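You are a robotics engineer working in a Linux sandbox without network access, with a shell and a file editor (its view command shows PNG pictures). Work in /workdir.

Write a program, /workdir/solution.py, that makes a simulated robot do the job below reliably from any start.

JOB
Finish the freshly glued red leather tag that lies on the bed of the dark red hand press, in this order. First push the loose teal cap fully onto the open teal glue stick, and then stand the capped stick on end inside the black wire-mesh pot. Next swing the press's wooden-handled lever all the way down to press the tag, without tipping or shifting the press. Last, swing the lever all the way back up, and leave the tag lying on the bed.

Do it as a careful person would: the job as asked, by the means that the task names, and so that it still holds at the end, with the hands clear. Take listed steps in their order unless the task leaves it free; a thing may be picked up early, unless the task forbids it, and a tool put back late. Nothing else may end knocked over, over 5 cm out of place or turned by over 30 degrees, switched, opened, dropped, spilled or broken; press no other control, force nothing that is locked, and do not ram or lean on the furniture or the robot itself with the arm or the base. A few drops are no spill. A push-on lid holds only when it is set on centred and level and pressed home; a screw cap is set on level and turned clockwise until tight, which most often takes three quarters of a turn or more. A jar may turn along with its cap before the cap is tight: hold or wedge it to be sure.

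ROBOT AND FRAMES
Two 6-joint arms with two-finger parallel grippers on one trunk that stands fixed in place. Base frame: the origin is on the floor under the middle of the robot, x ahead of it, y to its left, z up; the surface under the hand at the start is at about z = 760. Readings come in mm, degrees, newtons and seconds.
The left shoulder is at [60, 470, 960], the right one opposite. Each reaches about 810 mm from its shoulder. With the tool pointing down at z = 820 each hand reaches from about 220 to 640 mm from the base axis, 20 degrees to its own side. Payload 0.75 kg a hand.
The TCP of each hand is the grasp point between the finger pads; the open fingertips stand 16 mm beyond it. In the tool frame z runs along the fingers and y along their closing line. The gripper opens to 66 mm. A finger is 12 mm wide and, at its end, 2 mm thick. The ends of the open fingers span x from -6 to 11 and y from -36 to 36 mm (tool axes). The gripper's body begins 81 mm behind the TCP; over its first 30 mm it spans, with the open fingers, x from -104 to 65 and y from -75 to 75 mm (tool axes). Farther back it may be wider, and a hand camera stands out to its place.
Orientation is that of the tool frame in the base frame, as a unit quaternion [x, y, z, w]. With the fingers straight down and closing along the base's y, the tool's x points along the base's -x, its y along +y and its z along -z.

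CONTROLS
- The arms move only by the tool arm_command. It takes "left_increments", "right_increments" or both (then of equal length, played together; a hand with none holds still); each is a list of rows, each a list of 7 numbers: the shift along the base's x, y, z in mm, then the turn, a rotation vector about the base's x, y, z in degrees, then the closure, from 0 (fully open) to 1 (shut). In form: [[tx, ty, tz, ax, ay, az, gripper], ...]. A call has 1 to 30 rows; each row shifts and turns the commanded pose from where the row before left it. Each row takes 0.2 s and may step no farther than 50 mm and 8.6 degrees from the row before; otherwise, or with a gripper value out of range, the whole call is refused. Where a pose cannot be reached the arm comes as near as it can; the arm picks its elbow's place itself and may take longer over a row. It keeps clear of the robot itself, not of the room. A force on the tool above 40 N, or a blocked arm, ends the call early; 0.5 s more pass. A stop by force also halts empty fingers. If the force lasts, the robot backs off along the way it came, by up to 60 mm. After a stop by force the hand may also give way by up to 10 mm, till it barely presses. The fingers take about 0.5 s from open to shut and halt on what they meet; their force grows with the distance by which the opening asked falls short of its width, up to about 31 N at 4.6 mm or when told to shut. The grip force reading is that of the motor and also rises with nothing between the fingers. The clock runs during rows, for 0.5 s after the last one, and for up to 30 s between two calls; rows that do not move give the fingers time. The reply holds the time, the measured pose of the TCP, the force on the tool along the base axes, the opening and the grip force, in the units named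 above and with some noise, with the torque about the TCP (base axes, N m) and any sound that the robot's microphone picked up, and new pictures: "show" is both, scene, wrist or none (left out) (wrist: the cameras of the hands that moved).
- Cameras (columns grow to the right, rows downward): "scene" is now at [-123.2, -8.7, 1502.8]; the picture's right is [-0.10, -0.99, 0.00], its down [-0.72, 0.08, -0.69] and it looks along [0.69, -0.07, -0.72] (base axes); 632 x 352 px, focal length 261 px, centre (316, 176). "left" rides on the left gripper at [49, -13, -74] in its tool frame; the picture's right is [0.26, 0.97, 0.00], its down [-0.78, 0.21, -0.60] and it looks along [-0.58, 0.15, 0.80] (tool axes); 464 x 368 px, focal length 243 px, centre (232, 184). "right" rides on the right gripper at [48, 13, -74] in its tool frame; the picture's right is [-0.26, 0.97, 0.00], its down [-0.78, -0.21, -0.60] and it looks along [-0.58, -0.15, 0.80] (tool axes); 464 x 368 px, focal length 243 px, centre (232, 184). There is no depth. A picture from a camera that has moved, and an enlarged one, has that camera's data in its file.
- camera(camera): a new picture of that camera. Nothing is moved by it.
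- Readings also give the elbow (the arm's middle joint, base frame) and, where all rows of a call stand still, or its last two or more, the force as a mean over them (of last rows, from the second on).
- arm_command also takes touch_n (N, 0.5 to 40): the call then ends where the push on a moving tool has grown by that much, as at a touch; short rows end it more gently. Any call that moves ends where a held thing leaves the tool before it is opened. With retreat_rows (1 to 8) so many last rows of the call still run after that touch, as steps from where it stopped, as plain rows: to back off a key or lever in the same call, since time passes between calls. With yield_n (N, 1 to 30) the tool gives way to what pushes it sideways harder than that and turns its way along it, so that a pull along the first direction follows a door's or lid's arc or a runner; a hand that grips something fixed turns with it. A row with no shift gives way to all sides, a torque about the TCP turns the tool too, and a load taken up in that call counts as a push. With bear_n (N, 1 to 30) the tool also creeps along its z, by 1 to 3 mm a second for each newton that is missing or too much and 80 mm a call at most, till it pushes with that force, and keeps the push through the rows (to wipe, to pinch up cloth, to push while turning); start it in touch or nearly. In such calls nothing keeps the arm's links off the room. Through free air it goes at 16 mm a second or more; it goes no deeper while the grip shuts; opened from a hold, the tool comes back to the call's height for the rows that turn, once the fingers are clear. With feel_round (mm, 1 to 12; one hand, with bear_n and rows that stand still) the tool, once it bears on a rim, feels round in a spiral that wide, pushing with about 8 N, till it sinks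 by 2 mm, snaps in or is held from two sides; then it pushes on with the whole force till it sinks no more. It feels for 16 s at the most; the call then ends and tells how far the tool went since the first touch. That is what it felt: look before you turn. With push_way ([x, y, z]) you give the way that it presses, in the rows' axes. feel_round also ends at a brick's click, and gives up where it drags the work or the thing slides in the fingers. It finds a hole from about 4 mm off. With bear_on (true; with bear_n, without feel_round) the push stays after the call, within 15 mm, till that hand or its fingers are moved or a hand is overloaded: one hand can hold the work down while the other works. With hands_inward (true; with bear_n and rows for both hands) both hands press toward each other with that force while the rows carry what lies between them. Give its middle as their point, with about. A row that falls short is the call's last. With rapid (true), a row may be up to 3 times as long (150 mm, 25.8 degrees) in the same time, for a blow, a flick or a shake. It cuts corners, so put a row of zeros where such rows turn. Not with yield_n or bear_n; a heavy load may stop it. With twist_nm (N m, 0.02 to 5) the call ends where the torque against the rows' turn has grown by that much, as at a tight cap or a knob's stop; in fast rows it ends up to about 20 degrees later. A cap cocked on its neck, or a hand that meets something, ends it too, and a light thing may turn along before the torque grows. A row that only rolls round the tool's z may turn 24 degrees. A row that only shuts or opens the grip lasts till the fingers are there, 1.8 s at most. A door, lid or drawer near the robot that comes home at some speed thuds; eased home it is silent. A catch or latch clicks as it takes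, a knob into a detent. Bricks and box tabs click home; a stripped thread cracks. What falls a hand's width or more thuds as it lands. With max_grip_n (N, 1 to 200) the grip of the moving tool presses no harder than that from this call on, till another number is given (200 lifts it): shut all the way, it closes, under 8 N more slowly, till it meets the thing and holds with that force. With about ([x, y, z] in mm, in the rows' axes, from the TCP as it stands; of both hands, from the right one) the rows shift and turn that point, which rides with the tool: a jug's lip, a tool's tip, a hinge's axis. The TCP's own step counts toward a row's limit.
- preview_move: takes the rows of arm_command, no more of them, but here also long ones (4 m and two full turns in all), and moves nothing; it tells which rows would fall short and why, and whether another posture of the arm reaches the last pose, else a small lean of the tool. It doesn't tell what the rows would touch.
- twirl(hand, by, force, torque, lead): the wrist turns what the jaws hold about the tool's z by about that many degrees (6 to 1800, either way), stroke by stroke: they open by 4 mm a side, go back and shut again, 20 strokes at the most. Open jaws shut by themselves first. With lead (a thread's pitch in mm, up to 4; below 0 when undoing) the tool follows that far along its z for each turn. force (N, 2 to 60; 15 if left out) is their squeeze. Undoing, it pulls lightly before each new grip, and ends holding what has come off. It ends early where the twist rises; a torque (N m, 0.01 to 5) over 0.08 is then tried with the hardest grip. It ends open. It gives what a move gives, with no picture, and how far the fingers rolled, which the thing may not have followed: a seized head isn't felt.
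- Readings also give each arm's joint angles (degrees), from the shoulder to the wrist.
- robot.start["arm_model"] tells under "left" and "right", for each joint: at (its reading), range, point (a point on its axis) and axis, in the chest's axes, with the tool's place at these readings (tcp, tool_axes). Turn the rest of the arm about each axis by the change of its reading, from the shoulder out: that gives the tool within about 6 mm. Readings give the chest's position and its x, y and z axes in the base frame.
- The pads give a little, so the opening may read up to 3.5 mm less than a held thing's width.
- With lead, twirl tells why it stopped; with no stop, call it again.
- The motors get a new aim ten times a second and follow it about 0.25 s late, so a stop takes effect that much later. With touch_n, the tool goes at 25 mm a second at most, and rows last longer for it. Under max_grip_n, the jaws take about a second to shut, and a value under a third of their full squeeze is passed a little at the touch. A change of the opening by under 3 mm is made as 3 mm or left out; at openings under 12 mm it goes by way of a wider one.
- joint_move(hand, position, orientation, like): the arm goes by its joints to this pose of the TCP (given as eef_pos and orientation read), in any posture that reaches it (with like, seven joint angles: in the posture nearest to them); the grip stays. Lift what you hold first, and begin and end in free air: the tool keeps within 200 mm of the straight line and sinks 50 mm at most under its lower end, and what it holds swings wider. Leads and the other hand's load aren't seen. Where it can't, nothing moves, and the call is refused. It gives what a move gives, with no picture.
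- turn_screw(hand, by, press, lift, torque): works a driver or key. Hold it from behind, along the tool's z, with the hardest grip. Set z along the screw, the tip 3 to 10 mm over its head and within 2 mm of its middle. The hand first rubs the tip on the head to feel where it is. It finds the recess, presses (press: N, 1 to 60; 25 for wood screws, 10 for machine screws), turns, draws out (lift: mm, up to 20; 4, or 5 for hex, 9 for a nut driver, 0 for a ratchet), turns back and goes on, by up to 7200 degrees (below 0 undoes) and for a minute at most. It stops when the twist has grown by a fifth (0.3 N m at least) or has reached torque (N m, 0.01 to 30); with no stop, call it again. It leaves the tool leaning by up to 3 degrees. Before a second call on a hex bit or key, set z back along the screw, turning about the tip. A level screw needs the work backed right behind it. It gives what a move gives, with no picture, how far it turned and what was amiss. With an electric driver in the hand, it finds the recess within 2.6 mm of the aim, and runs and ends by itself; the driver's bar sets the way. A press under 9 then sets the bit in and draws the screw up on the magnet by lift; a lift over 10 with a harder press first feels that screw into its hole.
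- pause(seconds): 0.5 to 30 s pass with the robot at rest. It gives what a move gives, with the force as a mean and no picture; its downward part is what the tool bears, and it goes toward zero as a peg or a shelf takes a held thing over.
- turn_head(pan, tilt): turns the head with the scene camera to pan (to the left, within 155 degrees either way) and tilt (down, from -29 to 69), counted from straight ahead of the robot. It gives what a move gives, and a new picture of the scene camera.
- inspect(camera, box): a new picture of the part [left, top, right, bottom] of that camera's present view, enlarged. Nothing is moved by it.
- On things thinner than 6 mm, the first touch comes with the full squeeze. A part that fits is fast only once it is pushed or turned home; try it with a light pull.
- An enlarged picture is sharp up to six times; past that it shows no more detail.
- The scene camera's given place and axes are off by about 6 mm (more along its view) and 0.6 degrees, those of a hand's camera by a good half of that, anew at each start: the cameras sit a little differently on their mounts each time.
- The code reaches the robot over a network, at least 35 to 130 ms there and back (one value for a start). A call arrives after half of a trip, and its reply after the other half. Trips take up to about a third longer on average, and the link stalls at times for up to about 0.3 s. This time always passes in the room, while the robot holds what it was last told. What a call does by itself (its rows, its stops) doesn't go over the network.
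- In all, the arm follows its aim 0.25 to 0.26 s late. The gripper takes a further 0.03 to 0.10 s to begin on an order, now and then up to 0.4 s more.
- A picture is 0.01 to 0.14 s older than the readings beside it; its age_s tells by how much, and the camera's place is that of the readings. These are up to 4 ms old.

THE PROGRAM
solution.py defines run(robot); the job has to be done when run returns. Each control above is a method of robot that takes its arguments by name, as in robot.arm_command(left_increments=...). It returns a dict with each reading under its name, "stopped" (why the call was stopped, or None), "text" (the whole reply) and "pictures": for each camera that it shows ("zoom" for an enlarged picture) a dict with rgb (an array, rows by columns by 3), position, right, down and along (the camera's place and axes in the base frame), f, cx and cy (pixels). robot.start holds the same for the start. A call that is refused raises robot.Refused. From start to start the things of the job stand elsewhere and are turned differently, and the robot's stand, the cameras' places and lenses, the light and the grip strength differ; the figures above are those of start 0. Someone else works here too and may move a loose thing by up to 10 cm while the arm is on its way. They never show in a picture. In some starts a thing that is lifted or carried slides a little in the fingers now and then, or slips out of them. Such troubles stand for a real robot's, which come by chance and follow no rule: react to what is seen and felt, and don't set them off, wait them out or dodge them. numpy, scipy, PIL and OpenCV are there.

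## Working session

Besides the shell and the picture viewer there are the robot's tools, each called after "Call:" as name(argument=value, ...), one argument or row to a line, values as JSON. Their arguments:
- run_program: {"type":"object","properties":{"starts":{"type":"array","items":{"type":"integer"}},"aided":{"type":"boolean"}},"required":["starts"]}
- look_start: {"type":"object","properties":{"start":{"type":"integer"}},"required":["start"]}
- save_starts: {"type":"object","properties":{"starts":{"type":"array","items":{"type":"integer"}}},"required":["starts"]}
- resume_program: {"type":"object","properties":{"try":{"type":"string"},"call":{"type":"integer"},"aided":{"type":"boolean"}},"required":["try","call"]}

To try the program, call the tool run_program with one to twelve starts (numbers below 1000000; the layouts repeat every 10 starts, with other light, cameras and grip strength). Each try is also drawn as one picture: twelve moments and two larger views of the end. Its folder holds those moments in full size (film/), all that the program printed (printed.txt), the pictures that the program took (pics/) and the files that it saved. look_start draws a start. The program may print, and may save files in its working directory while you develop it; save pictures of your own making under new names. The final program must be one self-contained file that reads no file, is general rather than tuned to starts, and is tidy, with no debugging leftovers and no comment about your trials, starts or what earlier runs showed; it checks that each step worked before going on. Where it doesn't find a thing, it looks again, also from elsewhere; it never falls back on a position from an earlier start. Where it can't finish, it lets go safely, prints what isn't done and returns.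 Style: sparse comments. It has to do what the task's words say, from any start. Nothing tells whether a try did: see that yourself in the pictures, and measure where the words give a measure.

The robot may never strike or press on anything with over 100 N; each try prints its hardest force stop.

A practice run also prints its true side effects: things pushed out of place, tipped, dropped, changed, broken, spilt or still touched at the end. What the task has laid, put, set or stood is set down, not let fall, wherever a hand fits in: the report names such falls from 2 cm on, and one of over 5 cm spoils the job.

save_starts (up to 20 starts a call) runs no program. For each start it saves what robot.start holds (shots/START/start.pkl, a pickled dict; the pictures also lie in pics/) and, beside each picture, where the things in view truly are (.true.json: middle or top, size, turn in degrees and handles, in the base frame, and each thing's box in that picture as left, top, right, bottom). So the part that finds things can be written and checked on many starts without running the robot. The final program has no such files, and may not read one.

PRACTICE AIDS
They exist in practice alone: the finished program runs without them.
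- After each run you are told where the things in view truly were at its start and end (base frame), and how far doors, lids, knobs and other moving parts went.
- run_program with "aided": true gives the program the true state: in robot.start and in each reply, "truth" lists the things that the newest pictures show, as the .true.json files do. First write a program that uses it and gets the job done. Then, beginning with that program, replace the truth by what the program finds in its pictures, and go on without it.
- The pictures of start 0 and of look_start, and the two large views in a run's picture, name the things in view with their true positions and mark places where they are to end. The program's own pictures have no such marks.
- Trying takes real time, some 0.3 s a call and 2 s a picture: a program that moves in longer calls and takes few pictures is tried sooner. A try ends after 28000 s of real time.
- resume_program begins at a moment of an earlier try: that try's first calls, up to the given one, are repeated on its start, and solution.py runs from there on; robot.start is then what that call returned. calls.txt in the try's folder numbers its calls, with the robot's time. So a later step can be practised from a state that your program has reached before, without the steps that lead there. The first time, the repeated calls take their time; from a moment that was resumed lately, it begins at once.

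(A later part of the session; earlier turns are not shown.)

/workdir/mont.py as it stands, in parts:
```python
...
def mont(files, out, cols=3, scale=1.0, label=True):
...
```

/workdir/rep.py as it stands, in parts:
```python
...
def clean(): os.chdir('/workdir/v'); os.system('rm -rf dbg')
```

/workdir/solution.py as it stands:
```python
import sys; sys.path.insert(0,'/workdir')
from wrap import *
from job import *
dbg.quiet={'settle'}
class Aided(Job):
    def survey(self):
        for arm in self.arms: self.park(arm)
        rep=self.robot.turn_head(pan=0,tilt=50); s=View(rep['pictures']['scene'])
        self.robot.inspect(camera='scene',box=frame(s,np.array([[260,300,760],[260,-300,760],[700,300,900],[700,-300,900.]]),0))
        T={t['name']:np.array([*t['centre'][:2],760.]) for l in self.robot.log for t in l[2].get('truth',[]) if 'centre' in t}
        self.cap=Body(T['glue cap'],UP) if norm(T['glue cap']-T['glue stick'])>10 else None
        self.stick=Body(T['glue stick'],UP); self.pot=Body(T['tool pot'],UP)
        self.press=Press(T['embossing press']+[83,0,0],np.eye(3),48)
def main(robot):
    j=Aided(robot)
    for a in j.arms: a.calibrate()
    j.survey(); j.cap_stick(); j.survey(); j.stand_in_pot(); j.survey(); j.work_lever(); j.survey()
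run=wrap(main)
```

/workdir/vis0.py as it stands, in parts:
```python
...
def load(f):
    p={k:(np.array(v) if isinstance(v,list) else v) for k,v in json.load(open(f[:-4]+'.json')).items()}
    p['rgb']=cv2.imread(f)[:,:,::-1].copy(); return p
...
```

```bash
cd /workdir && cat src/b_see.py
```

```text
def merits(view, outline, ways, shifts, across):
    """How well outline(shift) lies on the picture's edges, for each of the shifts along the ways."""
    pixels, normals, names = outline(np.zeros(3))
    trials = pixels + np.tensordot(shifts, [outline(way)[0] - pixels for way in ways], 1)
    total = np.zeros(len(shifts))
    for name in set(names) - {'shade'}:
        at, step = trials[:, names == name], across * normals[names == name]
        total += (np.clip(view.sample(name, at - step) - view.sample(name, at + step), -15, 25) * view.visible(at)).sum(1)
    return total / len(pixels)


def search(view, outline, middle, span):
    """The shift of up to span mm that lays the outline best on edges."""
    step = max(span / 12, 0.8)
    ticks = np.arange(-span, span + 0.01, step)
    ways = np.array([*view.axes.T[:2], unit(middle - view.at)])
    shifts = np.stack(np.meshgrid(ticks, ticks, span * np.linspace(-1, 1, 7)), -1).reshape(-1, 3)
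    merit = merits(view, outline, ways, shifts, max(1.2 * step * view.scale(middle), 1.5))
    return shifts[(merit - np.abs(shifts).sum(1) / (10 * span)).argmax()] @ ways


def scan(view, outline, places):
    """The best place on the table round each of the places, with its merit."""
    ticks = np.arange(-30, 30.1, 3.0)
    shifts = np.stack(np.meshgrid(ticks, ticks), -1).reshape(-1, 2)
    for place in places:
        merit = merits(view, lambda shift: outline(place + shift), np.eye(3)[:2], shifts, max(3 * view.scale(place), 1.5))
        yield merit.max(), place + np.r_[shifts[merit.argmax()], 0]


def table_places(view):
    places = np.array([[x, y, TABLE] for x in range(220, 840, 60) for y in range(-600, 601, 60)])
    return places[view.inside(view.project(places), -10)]


def share(hit, visible):
    return float(hit.sum() / max(visible.sum(), 0.3 * len(hit)))


def fit_body(view, parts, guess, span, hold_axis=0.02, hold_place=0.0):
    """Fit a turned body that lies within span mm of the guess."""
    pivot = parts[0][6]
    scale = view.scale(guess.point(pivot))

    def outline(x):
        body = guess.moved(np.r_[x, 0, 0], pivot)
        return round_outline(view, parts, body.base, body.axis)

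    x = np.r_[search(view, outline, guess.point(pivot), span), 0, 0]
    for reaches, hold in (((max(2 * scale, 4), max(scale, 3)), max(hold_axis, 0.5)), ((3, 2), hold_axis)):
        x, hit = fit_outline(view, outline, x, reaches, lambda x: np.r_[x[:3] * hold_place, x[3:] * hold])
    body = guess.moved(x, pivot)
    visible = view.visible(outline(x)[0])
    body.score = share(hit, visible)
    cuts = np.cumsum([part[4] for part in parts])[:-1]
    body.shares = [share(*part) for part in zip(np.split(hit, cuts), np.split(visible, cuts))]
    note('fit', view, outline(x)[0][visible], hit[visible])
    return body


# ---------------------------------------------------------------- the things

class Shape:
    """A teal thing: the parts that bound its teal patch, and its other parts."""

    def __init__(self, name, height, grip, teal, more):
        self.name, self.height, self.grip, self.teal, self.parts = name, height, grip, teal, teal + more
        heights = [part[2] for part in teal]
        self.middle = (min(heights) + max(heights)) / 2


def seated(parts):
    return [(kind, r, h + SEAT, extent + SEAT * (kind == 'side'), n, name, 35) for kind, r, h, extent, n, name, _ in parts]


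SHELL = [('side', RADIUS, 1.5, CAP_HEIGHT - 2.5, 24, 'teal', 10), ('end', 9.4, CAP_HEIGHT, 0.7, 18, 'teal', 10),
         ('end', RADIUS, 0, 0.9, 18, 'teal', 10)]
CROWN = [('near', 9.35, CAP_HEIGHT, 0.9, 18, 'shade', 10)]
BAND = [('side', RADIUS, LABEL[0] + 1.5, LABEL[1] - 1.5, 40, 'teal', 35),
        ('near', RADIUS, LABEL[0], 0.85, 14, 'teal', 35), ('near', RADIUS, LABEL[1], 0.85, 14, 'teal', 35)]
KNOB = [('end', 9.5, 0.3, 0.8, 8, 'pale', 35)]
GLUE = [('side', 7.5, 69, 72, 6, 'pale', 60), ('end', 6.5, 73.6, 0.6, 10, 'pale', 60)]
POT = [('side', 39, 12, 86, 20, 'dark', 50), ('far', POT_RADIUS, 97, 1.0, 40, 'dark', 97), ('near', 39.5, 1, 0.9, 16, 'dark', 50)]

CAP = Shape('cap', CAP_HEIGHT, 6.5, SHELL, CROWN)
OPEN = Shape('open stick', STICK_HEIGHT, 50.0, BAND, KNOB + GLUE)
CAPPED = Shape('capped stick', SEAT + CAP_HEIGHT, 72.0, BAND[:2] + seated(SHELL[:2]), BAND[2:] + KNOB + seated(CROWN))
WAYS = np.array([level(a)[:2] for a in range(0, 360, 15)])


def teal_blobs(view, scale):
    """Outlines of the teal patches that could be the cap or the stick, at about this many pixels a mm."""
    r, g, b = np.moveaxis(cv2.GaussianBlur(view.rgb, (0, 0), 0.8).astype(np.float32), -1, 0)
    mask = (g - r > 0.22 * g) & (g - r > 10) & (b - r > 0.45 * (g - r)) & (b - r < 1.3 * (g - r)) & (view.hidden == 0)
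    size = 2 * int(2 * scale + 0.5) + 1
    mask = cv2.morphologyEx(mask.astype(np.uint8), cv2.MORPH_CLOSE, cv2.getStructuringElement(cv2.MORPH_ELLIPSE, (size, size)))
    contours, _ = cv2.findContours(mask, cv2.RETR_EXTERNAL, cv2.CHAIN_APPROX_NONE)
    return [c[:, 0] + 0.5 for c in contours if 90 < cv2.contourArea(c) / scale ** 2 < 4000 and view.inside(c[:, 0], 1).all()]


def blob_middle(blob):
    return (blob.min(0) + blob.max(0)) / 2


def blob_misfit(view, shape, body, blob):
    """By how many mm the body's teal outline and the patch differ in each direction."""
    pixels = round_outline(view, shape.teal, body.base, body.axis)[0]
    return ((pixels @ WAYS.T).max(0) - (blob @ WAYS.T).max(0) - 0.5) / view.scale(body.point(shape.middle))


def fit_blob(view, shape, blob, guess):
    """Bring a body's outline round a patch; gives the body and the mean misfit."""
    middle = view.at + view.ray(blob_middle(blob)) * norm(guess.point(shape.middle) - view.at)
    guess = Body(middle - shape.middle * guess.axis, guess.axis)
    result = least_squares(lambda x: np.r_[blob_misfit(view, shape, guess.moved(x, shape.middle), blob), x[3:] * 0.3, x[:3] * 0.01],
                           np.zeros(5), loss='soft_l1', f_scale=0.5, max_nfev=15)
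    return guess.moved(result.x, shape.middle), float(np.abs(result.fun[:len(WAYS)]).mean())


def postures(view, shape, blob):
    """The ways in which the shape, standing or lying on the table, would give this patch."""
    found = []
    for axis in [UP] + [level(a) for a in range(0, 360, 10)]:
        middle = view.on_level(blob_middle(blob), TABLE + (shape.middle if axis is UP else RADIUS))
        body = Body(middle - shape.middle * axis, axis)
        found.append((float(np.abs(blob_misfit(view, shape, body, blob)).mean()), body))
    lying = min(found[1:], key=lambda f: f[0])
    turned = min((f for f in found[1:] if f[1].axis @ lying[1].axis < -0.8), key=lambda f: f[0])
    return [f for f in (found[0], lying, turned) if f[0] < 2.5]


def identify(view, blob):
    """The merit, shape and pose of the thing on the table that best explains a patch."""
    options = [(0.0, None, None)]
    for shape in (CAP, OPEN, CAPPED):
        for misfit, guess in postures(view, shape, blob):
            body = fit_body(view, shape.parts, guess, 2, 1.0, 0.3)
            body.base[2], body.axis = guess.base[2], unit(body.axis * [1, 1, 0]) if guess.axis[2] == 0 else UP
            options.append((body.score - misfit / 8 + 0.1 * body.axis[2], shape, body))
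    note('identify', [(shape.name, round(merit, 2), int(body.axis[2])) for merit, shape, body in options[1:]])
    return max(options, key=lambda option: option[0])


def find_pot(view):
    _, base = max(scan(view, lambda base: round_outline(view, POT, base, UP), table_places(view)), key=lambda f: f[0])
    pot = fit_body(view, POT, Body(base, UP), 4, 3.0, 0.2)
    note('pot', pot.base, np.array(pot.shares))
    return Body(view.on_level(view.project(pot.point(50)), TABLE + 50) - 50 * UP, UP) if pot.score > 0.6 else None


class Press:
    """The press's frame (on the table under the pivot, x from the handle to the pivot) and its lever's rise."""

    def __init__(self, origin, axes, rise=LEVER_UP):
        self.origin, self.axes, self.rise = np.array(origin, float), axes, rise
        self.score = self.tag = self.handle = 0.0

    def point(self, local):
        return self.origin + np.asarray(local, float) @ self.axes.T

    def on_lever(self, out, up, rise=None):
        return self.point(PIVOT + turn([0, np.radians(self.rise if rise is None else rise), 0]) @ [-out, 0, up])

    def moved(self, x):
        middle = np.array([-60, 0, 40.0])
        axes = self.axes @ turn(x[3:6] / 100)
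        return Press(self.point(middle + x[:3]) - axes @ middle, axes, self.rise + x[6] / 3)


# Edges of the press's left half: start, end, outward, half height, rounding, count, channel. The tag's comes first.
PRESS_EDGES = [((-86, 18, 31), (-28, 18, 31), (0, -1, 0), -1, 0, 6, 'light'),
               ((-85, 42.1, 28.5), (-19, 42.1, 28.5), (0, 1, 0), 1.5, 0, 12, 'light'),
               ((-88, 22, 28.5), (-88, 39, 28.5), (-1, 0, 0), 1.5, 0, 6, 'light'),
               ((-15.6, 27, 28.5), (-15.6, 39, 28.5), (1, 0, 0), 1.5, 0, 5, 'light'),
               ((-182, 41, 7.2), (-105, 41, 7.2), (0, 1, 0), 2.2, 5, 12, 'red'),
               ((-185, 4, 7.2), (-185, 39, 7.2), (-1, 0, 0), 2.2, 5, 5, 'red'),
               ((19, 32, 7.2), (19, 40, 7.2), (1, 0, 0), 2.2, 5, 3, 'red'),
               ((-171, 28.3, 14.5), (-153, 28.3, 14.5), (0, 1, 0), 0, 0, 4, 'wood'),
               ((-173.2, 3, 14.5), (-173.2, 25, 14.5), (-1, 0, 0), 0, 0, 4, 'wood'),
               ((-150.5, 3, 14.5), (-150.5, 25, 14.5), (1, 0, 0), 0, 0, 4, 'wood')]
TAG_POINTS, DOME_POINTS = 12, 16


def press_outline(view, press):
    points, planes, names = [], [], []

    def add(start, end, outward, half, rounding, count, name):
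        plane = unit(np.cross(end - start, start - view.at))
        plane *= np.sign(plane @ outward)
        points.append(np.linspace(start, end, count) + rounding * plane + half * np.sign(plane[2]) * UP)
        planes.append(np.tile(plane, (count, 1)))
        names.extend([name] * count)

    for start, end, outward, *rest in PRESS_EDGES:
        for mirror in np.array([[1, 1, 1], [1, -1, 1]]):
            add(press.point(start * mirror), press.point(end * mirror), press.axes @ (outward * mirror), *rest)
    foot, tip = (press.on_lever(*place) for place in HANDLE)
    axis, sight = unit(tip - foot), tip - view.at
    across = unit(np.cross(axis, sight))
    for k in (1, -1):
        add(foot + 5 * axis, tip - 3 * axis, k * across, 0, HANDLE_RADIUS, 10, 'wood')
    around = np.radians(np.linspace(-85, 85, DOME_POINTS))[:, None]
    plane = unit(np.cos(around) * unit(np.cross(sight, across)) + np.sin(around) * across - HANDLE_RADIUS * sight / (sight @ sight))
    dome = plane @ (HANDLE_RADIUS ** 2 * np.eye(3) + (8 ** 2 - HANDLE_RADIUS ** 2) * np.outer(axis, axis))
    points.append(tip + dome / np.sqrt(np.sum(dome * plane, 1))[:, None])
    planes.append(plane)
    names.extend(['wood'] * DOME_POINTS)
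    return view.project(np.vstack(points)), unit((np.vstack(planes) @ view.axes)[:, :2]), np.array(names)


def fit_press(view, guess, span, hold_lever=100.0, hold_level=0.05):
    def outline(x):
        return press_outline(view, guess.moved(np.r_[x, 0, 0, 0, 0]))

    middle = guess.point([-60, 0, 40])
    shift = search(view, lambda shift: outline(shift @ guess.axes), middle, span)
    hold = np.array([0.02, 0.02, 0.02, hold_level, hold_level, 0.05, hold_lever])
    x, hit = fit_outline(view, outline, np.r_[shift @ guess.axes, 0, 0, 0, 0], (14, 8, 5, 3, 2), lambda x: x * hold)
    press = guess.moved(x)
    visible = view.visible(outline(x)[0])
    press.score, press.tag, press.handle = share(hit, visible), hit[:TAG_POINTS].mean(), hit[-DOME_POINTS:].mean()
    note('fit', view, outline(x)[0][visible], hit[visible])
    note('press', press.origin, np.degrees(turn_of(press.axes)), press.rise, press.score, press.tag, press.handle)
    return press


def find_press(view):
    size = int(50 * view.scale(np.array([450, 0, TABLE])))
    redness = cv2.blur(np.clip(view.channel('red'), 0, 50), (size, size))
    places = table_places(view)
    u = np.clip(view.project(places), 0, view.size - 1).astype(int)
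    places = places[np.argsort(-redness[u[:, 1], u[:, 0]])[:8]]
    options = []
    for yaw in range(-180, 180, 10):
        axes = turn(UP * np.radians(yaw))
        for merit, middle in scan(view, lambda middle: press_outline(view, Press(middle + 100 * axes[:, 0], axes)), places):
            options.append((merit, Press(middle + 100 * axes[:, 0], axes)))
    press = fit_press(view, max(options, key=lambda option: option[0])[1], 6, 0.3, 1.0)
    press.origin = view.on_level(view.project(press.origin), TABLE)
    return press if press.score > 0.55 else None
```

```bash
cd /workdir && cat src/c_arm.py src/d_plan.py
```

```text
# ---------------------------------------------------------------- arms

def finger_outline(view, place):
    pixels, normals = [], []
    for corners in (FINGER, FINGER * [1, -1, 1]):
        u = view.project((corners - place[:3] - view.at) @ turn(place[3:] / 100) + view.at)
        for i, share in enumerate((np.linspace(0.05, 0.95, 14), np.linspace(0.2, 0.8, 5), np.linspace(0.05, 0.95, 14))):
            normal = unit(u[i + 1] - u[i])[::-1] * [1, -1]
            pixels.append(u[i] + share[:, None] * (u[i + 1] - u[i]))
            normals.append(np.tile(normal * np.sign(normal @ (u[i] - u.mean(0))), (len(share), 1)))
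    pixels = np.vstack(pixels)
    return pixels, np.vstack(normals), np.array(['dark'] * len(pixels))


class Arm:
    def __init__(self, robot, side):
        self.robot, self.side = robot, side
        self.sign = 1 if side == 'left' else -1
        model = robot.start['arm_model'][side]
        chest = np.array(robot.start['chest position'])
        self.rest = np.radians(np.array(model['at'])[JOINTS])
        self.points = np.array(model['point'])[JOINTS] + chest
        self.axes = unit(np.array(model['axis'])[JOINTS])
        self.rest_p = np.array(model['tcp']) + chest
        self.rest_r = Rotation.from_matrix(np.array(model['tool_axes']).T).as_matrix()
        self.limits = np.radians(np.array(model['range'])[JOINTS])
        self.shoulder = self.points[1]
        self.closure = 0.0
        self.sounds = []
        self.bias = np.zeros(6)
        self.camera_shift, self.camera_turn = np.zeros(3), np.eye(3)
        self.read(robot.start)
        self.rebase()
        view = View(robot.start['pictures'][side])
        self.mount_p, self.mount_r = self.r.T @ (view.at - self.p), self.r.T @ view.axes
        self.lens = view

    def read(self, reply):
        self.reply = reply
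        if reply.get('heard'):
            self.sounds += reply['heard'].replace(',', ' ').split()
        self.p = np.array(reply[self.side + '_eef_pos'])
        self.r = Rotation.from_quat(reply[self.side + '_orientation']).as_matrix()
        self.q = np.radians(np.array(reply[self.side + '_joint angles'])[JOINTS])
        self.gap = reply[self.side + '_finger_gap']
        self.force = np.array(reply.get(self.side + '_mean force', reply[self.side + '_wrist_force']))
        return reply

    def rebase(self):
        self.aim_p, self.aim_r = self.p.copy(), self.r.copy()

    def forward(self, q):
        r, t, points, axes = np.eye(3), np.zeros(3), [], []
        for point, axis, step in zip(self.points, self.axes, turn(self.axes * (q - self.rest)[:, None])):
            points.append(r @ point + t)
            axes.append(r @ axis)
            t = t + r @ (point - step @ point)
            r = r @ step
        p = r @ self.rest_p + t
        return p, r @ self.rest_r, np.vstack([np.cross(axes, p - np.array(points)).T, np.array(axes).T])

    def inverse(self, p, r, near=None):
        q = np.array(self.q if near is None else near)
        weight = np.array([1, 1, 1, 200, 200, 200])
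        for _ in range(30):
            p1, r1, jacobian = self.forward(q)
            jacobian = jacobian * weight[:, None]
            error = np.r_[p - p1, turn_of(r @ r1.T)] * weight
            step = np.linalg.solve(jacobian.T @ jacobian + 25 * np.eye(6), jacobian.T @ error)
            q += step * min(1.0, 0.3 / max(np.abs(step).max(), 1e-9))
            if np.abs(step).max() < 1e-6:
                break
        return q

    def bearing(self, point):
        return heading_of(point - self.shoulder)

    def stretch(self, p, r):
        """How far the wrist is from the shoulder at this pose."""
        return norm(p - 200 * r[:, 2] - self.shoulder)

    def tip(self):
        return self.p + self.r @ TIP

    def play(self, poses, rest=0, **options):
        """Command the poses, one a row, and learn where the joints rest against their command."""
        before = self.inverse(self.p, self.r)
        rows, p, r = [], self.aim_p, self.aim_r
        trail, aim = before + self.bias, before
        for p1, r1 in poses:
            rows.append([float(v) for v in (*(p1 - p), *np.degrees(turn_of(r1 @ r.T)), self.closure)])
            p, r = p1, r1
            aim = self.inverse(p, r, aim)
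            trail = np.clip(trail, aim - DEAD_BAND, aim + DEAD_BAND)
        rows += [[0.0] * 6 + [self.closure]] * rest
        for i in range(0, len(rows), 30):
            self.read(self.robot.arm_command(**{self.side + '_increments': rows[i:i + 30]}, **options))
            if self.reply['stopped']:
                note('stopped', self.reply['stopped'])
                self.rebase()
                return False
        self.aim_p, self.aim_r = p, r
        if poses:
            self.bias = trail - self.inverse(self.p, self.r)
        return True

    def line(self, p, r, step, start=None):
        p0, r0 = start or (self.aim_p, self.aim_r)
        twist = turn_of(r @ r0.T)
        n = int(max(norm(p - p0) / step, np.degrees(norm(twist)) / 6)) + 1
        return [(p0 + (p - p0) * k / n, turn(twist * k / n) @ r0) for k in range(1, n + 1)]

    def move(self, p, r=None, step=25, **options):
        return self.play(self.line(np.array(p, float), self.aim_r if r is None else r, step), **options)

    def steer(self, p, r, step=8, **options):
        """Move so that the joints, which trail by their friction, come to rest at this pose."""
        now = self.inverse(self.p, self.r)
        return self.shift_joints(now, self.inverse(p, r) - now, step, **options)

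    def shift_joints(self, now, need, step=8, **options):
        lead = self.bias + np.sign(need) * np.minimum(DEAD_BAND, 0.6 * DEAD_BAND + 0.5 * np.abs(need))
        n = int(norm(self.forward(now + need)[0] - self.p) / step) + 1
        poses = [(self.aim_p, self.aim_r)]
        for k in range(0 if n > 1 else 1, n + 1):
            poses += self.line(*self.forward(now + lead + need * k / n)[:2], 25, poses[-1])
        return self.play(poses[1:], **options)

    def settle(self, p, r, within=1.0, tries=8, point=TIP, step=8):
        """Bring a point of the tool to its place at this pose, by the arm's readings."""
        goal = p + r @ point
        for attempt in range(tries):
            miss = goal - self.p - self.r @ point
            now = self.inverse(self.p, self.r)
            jacobian = self.forward(now)[2]
            at_point = jacobian[:3] + np.cross(jacobian[3:].T, self.r @ point).T
            need = self.inverse(p, r) - now
            if np.degrees(norm(turn_of(r @ self.r.T))) < 0.8 or attempt >= 3:
                if norm(miss) < within:
                    return True
                need[3:] = 0
                need[:3] = np.linalg.solve(at_point[:, :3], miss)
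            need[np.abs(need) * np.maximum(np.linalg.norm(at_point, axis=0), 100) < 0.35 * within] = 0
            if not self.shift_joints(now, need, step):
                return False
            note('settle', np.degrees(need), np.degrees(self.inverse(self.p, self.r) - now), np.degrees(self.bias), goal - self.p - self.r @ point)
        return norm(goal - self.p - self.r @ point) < within

    def grip(self, gap, **options):
        self.closure = float(np.clip(1 - gap / OPENING, 0, 1))
        self.play([], rest=2, **options)

    def view_of(self, picture):
        view = View(picture)
        self.r = Rotation.from_matrix(view.axes @ self.mount_r.T).as_matrix()
        self.p = view.at - self.r @ self.mount_p
        view.at = view.at + self.r @ self.camera_shift
        view.axes = self.r @ self.camera_turn @ self.r.T @ view.axes
        for hull in FINGER_HULLS:
            for k in (1, -1):
                view.hide(self.p + ((hull + [0, self.gap / 2 + 0.5, 0]) * [1, k, 1]) @ self.r.T)
        return view

    def look(self):
        return self.view_of(self.robot.camera(camera=self.side)['pictures'][self.side])

    def zoom(self, points, margin):
        """An enlarged picture of the place of these points, with a margin in mm."""
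        self.lens.at = self.p + self.r @ (self.mount_p + self.camera_shift)
        self.lens.axes = self.r @ self.camera_turn @ self.mount_r
        box = frame(self.lens, points, margin)
        return self.view_of(self.robot.inspect(camera=self.side, box=box)['pictures']['zoom'])

    def in_hand(self, body):
        return Body(self.r.T @ (body.base - self.p), self.r.T @ body.axis, body.score)

    def in_room(self, body):
        return Body(self.r @ body.base + self.p, self.r @ body.axis, body.score)

    def relax(self, bias):
        """Stop pushing, given how the joints rested against their command in free air."""
        self.bias = bias
        self.shift_joints(self.inverse(self.p, self.r), np.zeros(6))

    def calibrate(self):
        """Find where the hand's camera sits from the outline of the open fingers."""
        self.camera_shift, self.camera_turn = np.zeros(3), np.eye(3)
        view = self.look()
        view.hidden[:] = 0
        view.at, view.axes = MOUNT * [1, -self.sign, 1], self.r.T @ view.axes
        span = np.arange(-10.5, 10.6, 1.5)
        shifts = np.stack(np.meshgrid(span, span, span), -1).reshape(-1, 3)
        pixels, normals, _ = finger_outline(view, np.zeros(6))
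        slopes = [finger_outline(view, np.eye(6)[i])[0] - pixels for i in range(3)]
        trial = pixels + np.tensordot(shifts, slopes, 1)
        contrast = view.sample('dark', trial - 3 * normals) - view.sample('dark', trial + 3 * normals)
        best = shifts[np.clip(contrast, -15, 30).mean(1).argmax()]
        x, hit = fit_outline(view, lambda x: finger_outline(view, x), np.r_[best, 0, 0, 0], (6, 4, 2),
                             lambda x: x[3:] * 0.6)
        note('mount', x, hit.mean())
        if hit.mean() < 0.7:
            return False
        self.camera_shift, self.camera_turn = view.at + x[:3] - self.mount_p, turn(x[3:] / 100)
        return True


def frame(view, points, margin):
    """A box of the picture's shape round the points."""
    points = np.atleast_2d(points)
    pixels = view.project(points)
    half = (pixels.max(0) - pixels.min(0)) / 2 + margin * view.scale(points.mean(0))
    half = view.size / 2 * np.clip((half / (view.size / 2)).max(), 1 / 6, 1)
    middle = np.clip((pixels.max(0) + pixels.min(0)) / 2, half, view.size - half)
    return [int(round(v)) for v in (*(middle - half), *(middle + half))]


# ---------------------------------------------------------------- ways for the arms

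def cylinder_distance(points, body, radius, height):
    along = (points - body.base) @ body.axis
    out = np.linalg.norm(points - body.base - along[:, None] * body.axis, axis=1) - radius
    over = np.abs(along - height / 2) - height / 2
    return np.hypot(np.maximum(out, 0), np.maximum(over, 0)) + np.minimum(np.maximum(out, over), 0)


def press_cylinders(press):
    pivot = press.point(PIVOT)
    return [(Body(pivot, press.on_lever(198, 30) - pivot), 17, 202),
            (Body(press.point([0, -26, 45]), press.axes[:, 1]), 22, 52),
            *((Body(press.point([-90, y, 12]), press.axes[:, 0]), 21, 114) for y in (-27, 27)),
            *((Body(press.point([-190, y, 0]), press.axes[:, 0]), 17, 100) for y in (-31, 0, 31))]


def elbow_of(arm, wrist):
    way = unit(wrist - arm.shoulder)
    half = min(norm(wrist - arm.shoulder) / 2, 302)
    return arm.shoulder + half * way + np.sqrt(303 ** 2 - half ** 2) * unit(UP - way[2] * way)


def clearance(arm, p, r, gap, obstacles, load=()):
    """The least distance from hand, forearm and load to the obstacles, which are cylinders."""
    spheres = [(x, k * (gap / 2 + y), z, size) for k in (1, -1)
               for x, y, z, size in ((3.6, 2, 11, 6), (1, 6, -8, 12), (0, 10, -33, 19), (0, 12, -60, 25))]
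    spheres += [(0, y, -92, 24) for y in (-55, -27, 0, 27, 55)]
    spheres += [(-80, 0, -110, 32), (-40, 0, -110, 22), (55, -13 * arm.sign, -85, 15), (0, 0, -135, 35),
                (0, 0, -175, 38), *load]
    spheres = np.array(spheres, float)
    wrist = p - 200 * r[:, 2]
    forearm = np.linspace(wrist, elbow_of(arm, wrist), 8)
    points = np.vstack([p + spheres[:, :3] @ r.T, forearm])
    sizes = np.r_[spheres[:, 3], 42, 48, [30] * 6]
    return min((cylinder_distance(points, *obstacle) - sizes).min() for obstacle in obstacles)


def pose_cost(arm, p, r, gap, obstacles):
    """Penalties for a stretched arm, a straight wrist and a near obstacle."""
    wrist = p - 200 * r[:, 2]
    forearm = unit(wrist - elbow_of(arm, wrist))
    pitch = np.degrees(np.arcsin(forearm[2]) - np.arctan2(r[2, 2], r[:, 2] @ level(arm.bearing(wrist))))
    stretch = arm.stretch(p, r)
    return (0.3 * max(stretch - 565, 0) + 5 * max(stretch - REACH, 0) + 3 * max(16 - angle(forearm, r[:, 2]), 0)
            + max(-pitch, 0) + 3 * max(25 - clearance(arm, p, r, gap, obstacles), 0))


def best_heading(arm, tilt, tips, gap, obstacles):
    options = []
    for aside in (0, 10, -10, 20, -20, 30, -30, 45, -45, 60, -60):
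        heading = arm.bearing(tips[0]) + aside
        r = attitude(heading, tilt)
        options.append((0.2 * abs(aside) + max(pose_cost(arm, tip - r @ TIP, r, gap, obstacles) for tip in tips), heading))
    return min(options)


def choose_hold(arms, places, obstacles):
    """The arm, and the tilt of its hand, that best serve all the places, and a heading for each."""
    options = []
    for arm in arms:
        for tilt in (4, 12, 18, 24, 30, 35, 40, 46):
            found = [best_heading(arm, tilt, tips, gap, obstacles) for tips, gap in places]
            options.append((abs(tilt - 12) + sum(cost for cost, _ in found), arm, tilt, [heading for _, heading in found]))
    return min(options, key=lambda option: option[0])


def route(arm, p, r, obstacles, load=()):
    """Poses from the commanded one to this one, over or round the obstacles."""
    start = (arm.aim_p, arm.aim_r)
    gap = max(arm.gap, OPENING * (1 - arm.closure))

    def within_reach(p, r):
        return p - max(arm.stretch(p, r) - REACH, 0) * level(arm.bearing(p)) * 1.1, r

    def room(pose):
        return clearance(arm, *pose, gap, obstacles, load)

    enough = min(30, room(start) - 1, room((p, r)) - 1)
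    options = []
    for back in (0, 80, 160):
        for rise in (None, 0, 30, 60, 100, 150, 200):
            vias = [] if rise is None else [
                within_reach(np.r_[a[0] - back * (a[0] > 220 + back), a[1], max(p[2], start[0][2]) + rise], b) for a, b in (start, (p, r))]
            poses = [start]
            for via in vias + [(p, r)]:
                poses += arm.line(*via, 22, poses[-1])
            options.append((min(map(room, poses)), poses[1:]))
            if options[-1][0] >= enough:
                note('route', back, rise, float(options[-1][0]))
                return poses[1:]
    least, poses = max(options, key=lambda option: option[0])
    note('route tight', float(least))
    if least < min(enough, 8):
        raise Trouble('no clear way for the arm')
    return poses
```

```bash
cd /workdir && cat old/job.py; cat build.py
```

```text
from plan import *
import core
def note(*a): core.note(*a)
GROOVE = np.array([8.7, 0.0, 16.0])
PUSH = (158.0, 37.5)


def raised(parts, by, middle):
    return [(kind, r, h + by, extent + by * (kind == 'side'), n, name, middle) for kind, r, h, extent, n, name, _ in parts]


class Shape:
    def __init__(self, name, height, teal, more, bridge=0.0):
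        self.name, self.height, self.teal, self.parts, self.bridge = name, height, teal, teal + more, bridge


CAP_SHAPE = Shape('cap', CAP_HEIGHT, CAP, CROWN)
OPEN_SHAPE = Shape('open stick', STICK_HEIGHT, BAND, KNOB + GLUE)
CAPPED_SHAPE = Shape('capped stick', CAPPED + CAP_HEIGHT, BAND[:2] + raised(CAP[::2], CAPPED, 35),
                     BAND[2:] + KNOB + raised(CROWN, CAPPED, 35), 4.0)
POT = [('side', 39, 12, 86, 20, 'dark', 50), ('far', 40, 97, 1.0, 36, 'dark', 97), ('near', 39.5, 1, 0.9, 16, 'dark', 50)]


class Job:
    def __init__(self, robot):
        self.robot = robot
        self.arms = [Arm(robot, 'left'), Arm(robot, 'right')]
        self.cap = self.stick = self.pot = self.press = None

    def obstacles(self, *without):
        things = [(self.cap, RADIUS, CAP_HEIGHT), (self.stick, RADIUS, CAPPED_SHAPE.height), (self.pot, POT_RADIUS, POT_HEIGHT)]
        return press_cylinders(self.press) + [t for t in things if t[0] is not None and t[0] not in without]

    def go(self, arm, p, r, load=(), without=()):
        if not arm.play(route(arm, p, r, self.obstacles(*without), load), rest=1):
            raise Trouble('the arm was stopped on its way')

    def park(self, arm):
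        p, r = np.array([260.0, 330.0 * arm.sign, 1100.0]), attitude(-20 * arm.sign, 0)
        arm.closure = 0.0
        if norm(arm.aim_p - p) > 1:
            if self.press is None:
                arm.move(p, r)
            else:
                self.go(arm, p, r)

    def track(self, arm, shape, guess, span=10):
        view = arm.zoom([guess.base, guess.point(shape.height)], 14 + span / 2)
        body = fit_body(view, shape.parts, guess, span)
        note('track', shape.name, body.base, np.degrees(body.axis[:2]), np.array(body.shares))
        return body

    def sight(self, arm, shape, guess):
        """Find the thing with the hand's camera, also if it has been moved."""
        view = arm.look()
        middle = guess.point(shape.teal[0][6])
        scale = view.scale(middle)
        found = []
        for blob in teal_blobs(view, (9 * scale) ** 2, shape.bridge * scale):
            if view.inside(blob, 2).all():
                body = fit_blob(view, shape.teal, blob, guess, 0.3)
                shift = body.base - guess.base
                if norm(shift) < 135 and abs(shift[2]) < 35 and body.misfit < 2:
                    found.append((body.misfit + abs(shift[2]) / 20, body))
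        for _, body in sorted(found, key=lambda f: f[0])[:2]:
            body = self.track(arm, shape, body)
            if body.score > 0.45 and angle(body.axis, guess.axis) < 12:
                return body
        raise Trouble(f'the {shape.name} is not where it was seen')

    def follow(self, arm, shape, guess):
        body = self.track(arm, shape, guess)
        if body.score > 0.45 and norm(body.base - guess.base) < 12:
            return body
        return self.sight(arm, shape, guess)

    def pick(self, arm, shape, body, height, heading, tilt):
        """Take a standing thing at this height over its foot; gives its pose in the hand."""
        aside = heading - arm.bearing(body.base)
        arm.closure = 0.25
        r = attitude(heading, tilt)
        self.go(arm, body.point(height) - r @ (TIP + [0, 0, 110 if height < 20 else 70]), r, without=[body])
        body = self.sight(arm, shape, body)
        for back in (50, 20, 0, 0, 0):
            r = swing(UP, body.axis) @ attitude(arm.bearing(body.base) + aside, tilt)
            aim = body.point(height)
            arm.settle(aim - r @ (TIP + [0, 0, back]), r, 1.0 + back / 15, 4)
            body = self.follow(arm, shape, body)
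            miss = arm.r.T @ (body.point(height) - arm.tip())
            note('pick', back, miss)
            if back == 0 and np.all(np.abs(miss) < [2, 2.5, 2.5]):
                break
        else:
            raise Trouble(f'the fingers did not get round the {shape.name}')
        held = arm.in_hand(body)
        arm.grip(0)
        note('gap', arm.gap)
        if not 16.5 < arm.gap < 22:
            raise Trouble(f'the {shape.name} is not between the fingers')
        arm.steer(arm.p + 35 * body.axis, arm.r)
        return self.feel(arm, shape, held)

    def feel(self, arm, shape, held):
        """Look anew how the thing lies in the fingers."""
        if arm.gap < 12:
            raise Trouble(f'the {shape.name} slipped out')
        return arm.in_hand(self.track(arm, shape, arm.in_room(held), 6))

    def let_go(self, arm, gap, back):
        arm.grip(gap)
        arm.play([], rest=2)
        arm.settle(arm.p - back * arm.r[:, 2], arm.r, 4, 3)

    def cap_stick(self):
        places = [([self.cap.point(6), self.cap.point(70)], 50), ([self.stick.point(66), self.stick.point(110)], 20)]
        _, arm, tilt, headings = choose_hold(self.arms, places, self.obstacles(self.cap, self.stick))
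        note('hold', arm.side, tilt, headings)
        held = self.pick(arm, CAP_SHAPE, self.cap, 6.5, headings[0], tilt)
        self.cap = None
        stick, aside = self.stick, headings[1] - arm.bearing(self.stick.base)

        def pose(height):
            r = attitude(arm.bearing(stick.base) + aside, tilt)
            r = swing(r @ held.axis, stick.axis) @ r
            return stick.point(height) - r @ held.base, r

        p, r = pose(112)
        self.go(arm, p - 30 * level(headings[1]), r, [(*held.point(10), 15)])
        stick = self.sight(arm, OPEN_SHAPE, stick)
        arm.settle(*pose(95), 3, 3, held.base)
        held = self.feel(arm, CAP_SHAPE, held)
        stick = self.follow(arm, OPEN_SHAPE, stick)

        def relation():
            view = arm.zoom([stick.base, stick.point(100)], 12)
            seen = fit_body(view, BAND + KNOB, stick, 3)
            cap = fit_body(view, CAP_SHAPE.parts, arm.in_room(held), 3)
            height = (cap.base - seen.base) @ seen.axis
            note('rel', height, (cap.base - seen.point(height))[:2], angle(cap.axis, seen.axis), seen.score, cap.score, np.degrees(seen.axis[:2]), arm.force[2])
            if arm.gap < 12 or min(seen.score, cap.score) < 0.4:
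                raise Trouble('lost sight of the cap or the stick')
            return seen, arm.in_hand(cap), height, norm(cap.base - seen.point(height))

        for attempt in range(8):
            arm.settle(*pose(78 if attempt else 82), 0.7, 5, held.base)
            stick, held, height, off = relation()
            if attempt and off < 1.0 and height < 81:
                break
        else:
            raise Trouble('the cap did not come in line with the stick')
        bias, r, heard = arm.bias, arm.r, len(arm.sounds)
        for attempt in range(24):
            goal = height - 4 if off < 0.9 or height < 68 or height > 71 else max(height - 1, 68.5) - attempt / 4
            arm.settle(stick.point(goal) - r @ held.base, r, 0.7, 1, held.base)
            stick, held, height, off = relation()
            if 'snap' in arm.sounds[heard:]:
                break
        note('sounds', arm.sounds[heard:])
        arm.relax(bias)
        self.let_go(arm, 50, 70)
        self.stick = self.follow(arm, CAPPED_SHAPE, stick)

    def stand_in_pot(self):
        options = []
        for arm in self.arms:
            spot = self.pot.base + 15 * level(arm.bearing(self.pot.base))
            places = [([self.stick.point(70), self.stick.point(130)], 50), ([spot + 74 * UP, spot + 185 * UP], 26)]
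            options.append(choose_hold([arm], places, self.obstacles(self.stick, self.pot)))
        _, arm, tilt, headings = min(options, key=lambda option: option[0])
        note('hold', arm.side, tilt, headings)
        self.park(self.arms[arm is self.arms[0]])
        held = self.pick(arm, CAPPED_SHAPE, self.stick, 70, headings[0], tilt)
        self.stick = None
        pot, aside = Body(self.pot.base, arm.r @ held.axis), headings[1] - arm.bearing(self.pot.base)
        beyond = 0.55 * tilt

        def pose(height):
            heading = arm.bearing(pot.base) + aside
            r = attitude(heading, tilt)
            r = swing(r @ held.axis, pot.axis) @ r
            return pot.point(height) + beyond * level(heading) - r @ held.base, r

        p, r = pose(POT_HEIGHT + 25)
        load = [(*held.point(h), 12) for h in (8, 28, 48)]
        self.go(arm, p - 130 * level(headings[1]) + 60 * arm.sign * r[:, 1], r, load)
        for height, span in ((POT_HEIGHT + 15, 30), (70, 10), (35, 6), (12, 3)):
            pot = fit_body(arm.look(), POT, pot, span, 3.0, 0.03 if span > 10 else 0.3)
            note('pot', pot.base, np.degrees(pot.axis[:2]), np.array(pot.shares))
            held = self.feel(arm, CAPPED_SHAPE, held)
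            arm.settle(*pose(height), 2, 4, held.point(70))
        bias = arm.bias
        for height in (6, 3, 0, -3, -6):
            arm.settle(*pose(height), 1, 2, held.point(70))
            note('down', height, (arm.in_room(held).base - pot.base) @ pot.axis, arm.force[2])
        arm.relax(bias)
        arm.look()
        self.let_go(arm, 27, 30)
        arm.look()
        arm.settle(arm.p + 50 * UP - 30 * arm.r[:, 2], arm.r, 5, 2)
        arm.look()
        self.pot = pot
        self.park(arm)

    def work_lever(self):
        arm, press = self.arms[0], self.press

        def pose(rise, off=0, back=0):
            r = press.axes @ attitude(0, 12)
            return press.on_lever(PUSH[0], PUSH[1] + off, rise) - r @ (GROOVE + [0, 0, back]), r

        def rise_now():
            d = press.axes.T @ (arm.p + arm.r @ GROOVE - press.point(PIVOT))
            return np.degrees(np.arctan2(d[2], -d[0]) - np.arctan2(PUSH[1], PUSH[0]))

        def sweep(start, end):
            poses = [pose(a) for a in np.linspace(start, end, int(abs(end - start) / 2) + 2)[1:]]
            return arm.play([(p + lead, r) for p, _ in poses], rest=2)

        self.go(arm, *pose(LEVER_UP, -50, 110))
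        press = fit_press(arm.look(), press, (30, 20, 10, 5, 3, 2)); note('press', press.origin, press.score)
        arm.settle(*pose(LEVER_UP, -10, 60), 2, 3, GROOVE)
        press = fit_press(arm.look(), press, (20, 10, 5, 3, 2)); note('press', press.origin, press.score)
        arm.closure = 1 - 12 / OPENING
        arm.settle(*pose(LEVER_UP, 12, 50), 3, 2, GROOVE)
        arm.settle(*pose(LEVER_UP, 8), 1.5, 4, GROOVE)
        press = fit_press(arm.look(), press, (10, 5, 3, 2)); note('press', press.origin, press.score)
        r = arm.aim_r
        lead = arm.aim_p - pose(LEVER_UP, 8)[0]
        lead = press.axes[:, 1] * (press.axes[:, 1] @ lead)
        rise = 51
        for goal in (30, 10, 2, -2, -5, -8):
            sweep(rise, goal); rise = goal
            note('lever', goal, rise_now(), arm.gap, arm.force)
        arm.look()
        for goal in (-3, 2, 7, 30, 56):
            sweep(rise, goal); rise = goal
            note('lever', goal, rise_now(), arm.gap, arm.force)
        arm.move(arm.aim_p - 80 * arm.r[:, 2])
        self.park(arm)
import glob,re,sys
src=''.join(open(f).read() for f in sorted(glob.glob('/workdir/src/*.py')))
open('/workdir/core.py','w').write(src)
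final=re.sub(r'def note\(\*args\):\n    pass\n\n\n','',src)
final=re.sub(r'(?m)^ *note\(.*\)\n','',final)
assert 'note(' not in final
compile(final,'final','exec')
open('/workdir/final.py','w').write(final)
if sys.argv[1:]==['final']: open('/workdir/solution.py','w').write(final)
if sys.argv[1:]==['dev']: open('/workdir/solution.py','w').write("import sys; sys.path.insert(0,'/workdir')\nfrom wrap import *\ndbg.quiet={'settle'}\nrun=wrap(core.run)\n")
print(len(final.splitlines()),'lines')
```

```bash
cd /workdir && cat wrap.py rep.py tl.py n.sh truth.py mont.py; ls v runs runs/020_start10; cat solution.py; nproc
```

```text
import sys; sys.path.insert(0,'/workdir')
import core, cv2, pickle, numpy as np, os, traceback
from dev import Log
np.set_printoptions(precision=2, suppress=True, linewidth=200)
class Dbg:
    def __init__(s): s.n=0; s.robot=None; s.quiet=set()
    def __call__(s,*a):
        if not isinstance(a[0],str): a=('',)+a
        if a[0]=='fit':
            v,u,hit=a[1:4]; im=v.rgb[:,:,::-1].copy()
            for q,h in zip(u,hit): cv2.circle(im,(int(q[0]*8-4),int(q[1]*8-4)),8,(0,255,0) if h else (0,0,255),-1,cv2.LINE_AA,3)
            os.makedirs('dbg',exist_ok=True); s.n+=1; cv2.imwrite('dbg/%03d_c%03d.png'%(s.n,len(s.robot.log)-1 if s.robot else 0),im); return
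        if a[0] in s.quiet: return
        print('[%d]'%(len(s.robot.log)-1 if s.robot else 0),*[round(x,2) if isinstance(x,float) else x for x in a])
dbg=Dbg(); core.note=dbg
def wrap(main):
    def run(robot):
        robot=Log(robot); dbg.robot=robot
        old=sys.stdout; sys.stdout=open('notes.txt','w',buffering=1)
        try: main(robot)
        finally:
            sys.stdout=old; robot.save()
    return run
import sys; sys.path.insert(0,'/workdir')
from wrap import *; from core import *; from mont import mont
import re
def replay(run,side):
    """yields (index, name, arm, view, truth)"""
    log=pickle.load(open(f'/workdir/runs/{run}/log.pkl','rb'))
    class RB: start=log[0][2]
    A=Arm(RB,side)
    m=[l for l in open(f'/workdir/runs/{run}/notes.txt') if ' mount ' in l][side=='right']
    sh=np.array(re.search(r'mount \[(.*)\]',m).group(1).split(),float)
    A.camera_shift=MOUNT*[1,-A.sign,1]+sh[:3]-A.mount_p; A.camera_turn=turn(sh[3:]/100); T={}
    for i,(n,kw,r) in enumerate(log):
        if side+'_eef_pos' in r: A.read(r)
        T.update({t['name']:np.array(t['centre']) for t in r.get('truth',[]) if 'centre' in t})
        if kw.get('camera')==side: yield i,n,A,A.view_of(list(r['pictures'].values())[0]),T
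def clean(): os.chdir('/workdir/v'); os.system('rm -rf dbg')
import sys,pickle,glob
# tl.py RUN names... : print changes of the true places
for d in sorted(glob.glob('/workdir/runs/'+sys.argv[1]+'*')):
    log=pickle.load(open(d+'/log.pkl','rb')); last={}; print('==',d.split('/')[-1])
    for i,(n,kw,r) in enumerate(log):
        for t in r.get('truth',[]):
            if t['name'] in sys.argv[2:]:
                v=(t['centre'],t.get('tilt'),t.get('now'))
                if last.get(t['name'])!=v: print(i,t['name'],[int(x) for x in v[0]],v[1] if v[2] is None else v[2],end=' | '); last[t['name']]=v
    print()
#!/bin/bash
# n.sh RUN pattern
for d in /workdir/runs/$1*; do echo "== $(basename $d)"; grep -E "$2" $d/notes.txt | cut -c1-${3:-140}; done
LAY={0:((467,100),(430,-150),(470,-64),(571,-29)),1:((467,100),(430,-150),(336,-11),(524,-69)),2:((467,100),(430,-150),(478,-99),(566,-23)),3:((467,100),(430,-150),(465,-86),(589,-89)),
4:((467,50),(430,-200),(372,-107),(509,-94)),5:((517,150),(480,-100),(356,16),(534,11)),6:((467,150),(430,-100),(354,52),(507,0)),7:((467,200),(430,-50),(309,-57),(649,154)),8:((467,100),(430,-150),(353,-113),(454,-46)),9:((467,100),(430,-150),(417,-35),(582,-33))}
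import numpy as np
def truth(s): return {k:np.array([*v,760.]) for k,v in zip(('press','cap','stick','pot'),LAY[s%10])}
import sys, cv2, numpy as np
def mont(files, out, cols=3, scale=1.0, label=True):
    ims=[cv2.imread(f) if isinstance(f,str) else f for f in files]
    h=max(i.shape[0] for i in ims); w=max(i.shape[1] for i in ims)
    T=[]
    for f,i in zip(files,ims):
        t=np.zeros((h,w,3),np.uint8); t[:i.shape[0],:i.shape[1]]=i
        if label and isinstance(f,str):
            p=f.split('/'); cv2.putText(t,(p[-3] if len(p)>2 else '')+' '+p[-1][:-4],(3,14),0,0.45,(0,255,255),1)
        T.append(t)
    while len(T)%cols: T.append(np.zeros((h,w,3),np.uint8))
    m=np.vstack([np.hstack(T[i:i+cols]) for i in range(0,len(T),cols)])
    if scale!=1: m=cv2.resize(m,None,fx=scale,fy=scale,interpolation=cv2.INTER_AREA if scale<1 else cv2.INTER_CUBIC)
    cv2.imwrite(out,m)
if __name__=='__main__':
    mont(sys.argv[4:],sys.argv[1],int(sys.argv[2]),float(sys.argv[3]))
runs:
002_start1
003_start0
004_start0
005_start0
005_start1
005_start4
006_start0
007_start0
008_start0
009_start1
010_start0
011_start0
012_start0
013_start0
014_start0
015_start0
016_start0
017_start0
018_start0
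019_start0
020_start10
020_start13
020_start17

runs/020_start10:
calls.txt
dbg
film
film.png
log.pkl
notes.txt
pics
printed.txt
solution.py

v:
007_zoom.png
012_zoom.png
018_zoom.png
a.png
b.png
dbg
scenes.png
import sys; sys.path.insert(0,'/workdir')
from wrap import *
from job import *
dbg.quiet={'settle'}
class Aided(Job):
    def survey(self):
        for arm in self.arms: self.park(arm)
        rep=self.robot.turn_head(pan=0,tilt=50); s=View(rep['pictures']['scene'])
        self.robot.inspect(camera='scene',box=frame(s,np.array([[260,300,760],[260,-300,760],[700,300,900],[700,-300,900.]]),0))
        T={t['name']:np.array([*t['centre'][:2],760.]) for l in self.robot.log for t in l[2].get('truth',[]) if 'centre' in t}
        self.cap=Body(T['glue cap'],UP) if norm(T['glue cap']-T['glue stick'])>10 else None
        self.stick=Body(T['glue stick'],UP); self.pot=Body(T['tool pot'],UP)
        self.press=Press(T['embossing press']+[83,0,0],np.eye(3),48)
def main(robot):
    j=Aided(robot)
    for a in j.arms: a.calibrate()
    j.survey(); j.cap_stick(); j.survey(); j.stand_in_pot(); j.survey(); j.work_lever(); j.survey()
run=wrap(main)
2
```

View /workdir/start0/pics/000_scene.png

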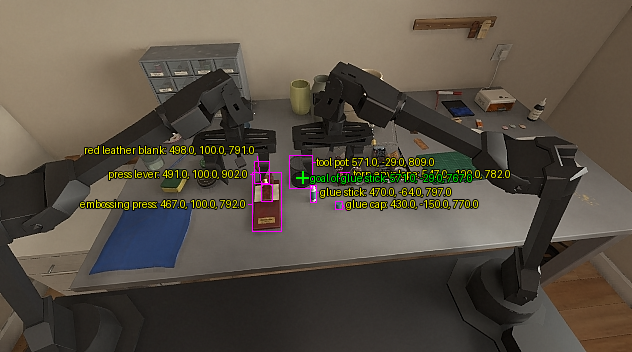

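```bash
cd /workdir && cat dev.py | sed -n 1,60p; cat > v/t1.py <<'E'
from rep import *
clean()
ims=[]
for s in (10,13,17):
    log=pickle.load(open(f'/workdir/runs/020_start{s}/log.pkl','rb'))
    z=[r['pictures']['zoom'] for n,kw,r in log if kw.get('camera')=='scene'][0]
    ims.append(z['rgb'][:,:,::-1].copy()); print(z['f'],z['rgb'].shape)
mont(ims,'a.png',1,1.3)
E
PYTHONPATH=/workdir python3 v/t1.py
```

```text
import numpy as np, pickle
from scipy.spatial.transform import Rotation as Rot
np.set_printoptions(precision=2, suppress=True, linewidth=200)
J6=[0,1,3,4,5,6]
def proj(p, X):
    d = np.asarray(X, float) - p['position']
    z = d @ p['along']
    return np.stack([p['cx'] + p['f'] * (d @ p['right']) / z, p['cy'] + p['f'] * (d @ p['down']) / z],-1)
def tool_rot(heading, tilt, roll=0):
    return (Rot.from_euler('z', heading, degrees=True) * Rot.from_euler('y', -tilt, degrees=True) * Rot.from_quat([0, 1, 0, 0]) * Rot.from_euler('z', roll, degrees=True)).as_matrix()
def rv(R): return Rot.from_matrix(R).as_rotvec()
def rm(v): return Rot.from_rotvec(v).as_matrix()
class Kin:
    def __init__(s, st, h):
        m=st['arm_model'][h]; c=np.array([0,0,960.])
        s.q0=np.radians(np.array(m['at'])[J6]); s.P=np.array(m['point'])[J6]+c; A=np.array(m['axis'])[J6]; s.A=A/np.linalg.norm(A,axis=1)[:,None]
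        s.t=np.array(m['tcp'])+c; s.R=Rot.from_matrix(np.array(m['tool_axes']).T).as_matrix()
    def fk(s,q):
        R=np.eye(3); t=np.zeros(3); P=[];A=[]
        for i in range(6):
            P.append(R@s.P[i]+t); A.append(R@s.A[i])
            r=rm(s.A[i]*(q[i]-s.q0[i])); t=t+R@(s.P[i]-r@s.P[i]); R=R@r
        p=R@s.t+t; P=np.array(P);A=np.array(A)
        return p,R@s.R,np.vstack([np.cross(A,p-P).T,A.T])
    def ik(s,p,R,q):
        q=np.array(q,float)
        for _ in range(40):
            p1,R1,J=s.fk(q); e=np.r_[p-p1,rv(R@R1.T)]
            d=np.linalg.solve(J,e); q+=d*min(1,0.2/max(abs(d).max(),1e-9))
            if abs(d).max()<1e-7: break
        return q
class Log:
    def __init__(s,robot): s.r=robot; s.log=[('start',{},robot.start)]; s.start=robot.start; s.Refused=robot.Refused
    def __getattr__(s,n):
        def f(**kw):
            r=getattr(s.r,n)(**kw); s.log.append((n,kw,r)); return r
        return f
    def save(s): pickle.dump(s.log,open('log.pkl','wb'))Traceback (most recent call last):
  File "/workdir/v/t1.py", line 1, in <module>
    from rep import *
  File "/workdir/rep.py", line 2, in <module>
    from wrap import *; from core import *; from mont import mont
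    ^^^^^^^^^^^^^^^^^^
  File "/workdir/wrap.py", line 2, in <module>
    import core, cv2, pickle, numpy as np, os, traceback
  File "/workdir/core.py", line 2, in <module>
    import cv2
ModuleNotFoundError: No module named 'cv2'
```

```bash
cd /workdir && echo $PYTHONPATH; PYTHONPATH=/workdir:$PYTHONPATH python3 v/t1.py
```

```text
746.1 (352, 632, 3)
746.9 (352, 632, 3)
744.4 (352, 632, 3)
```

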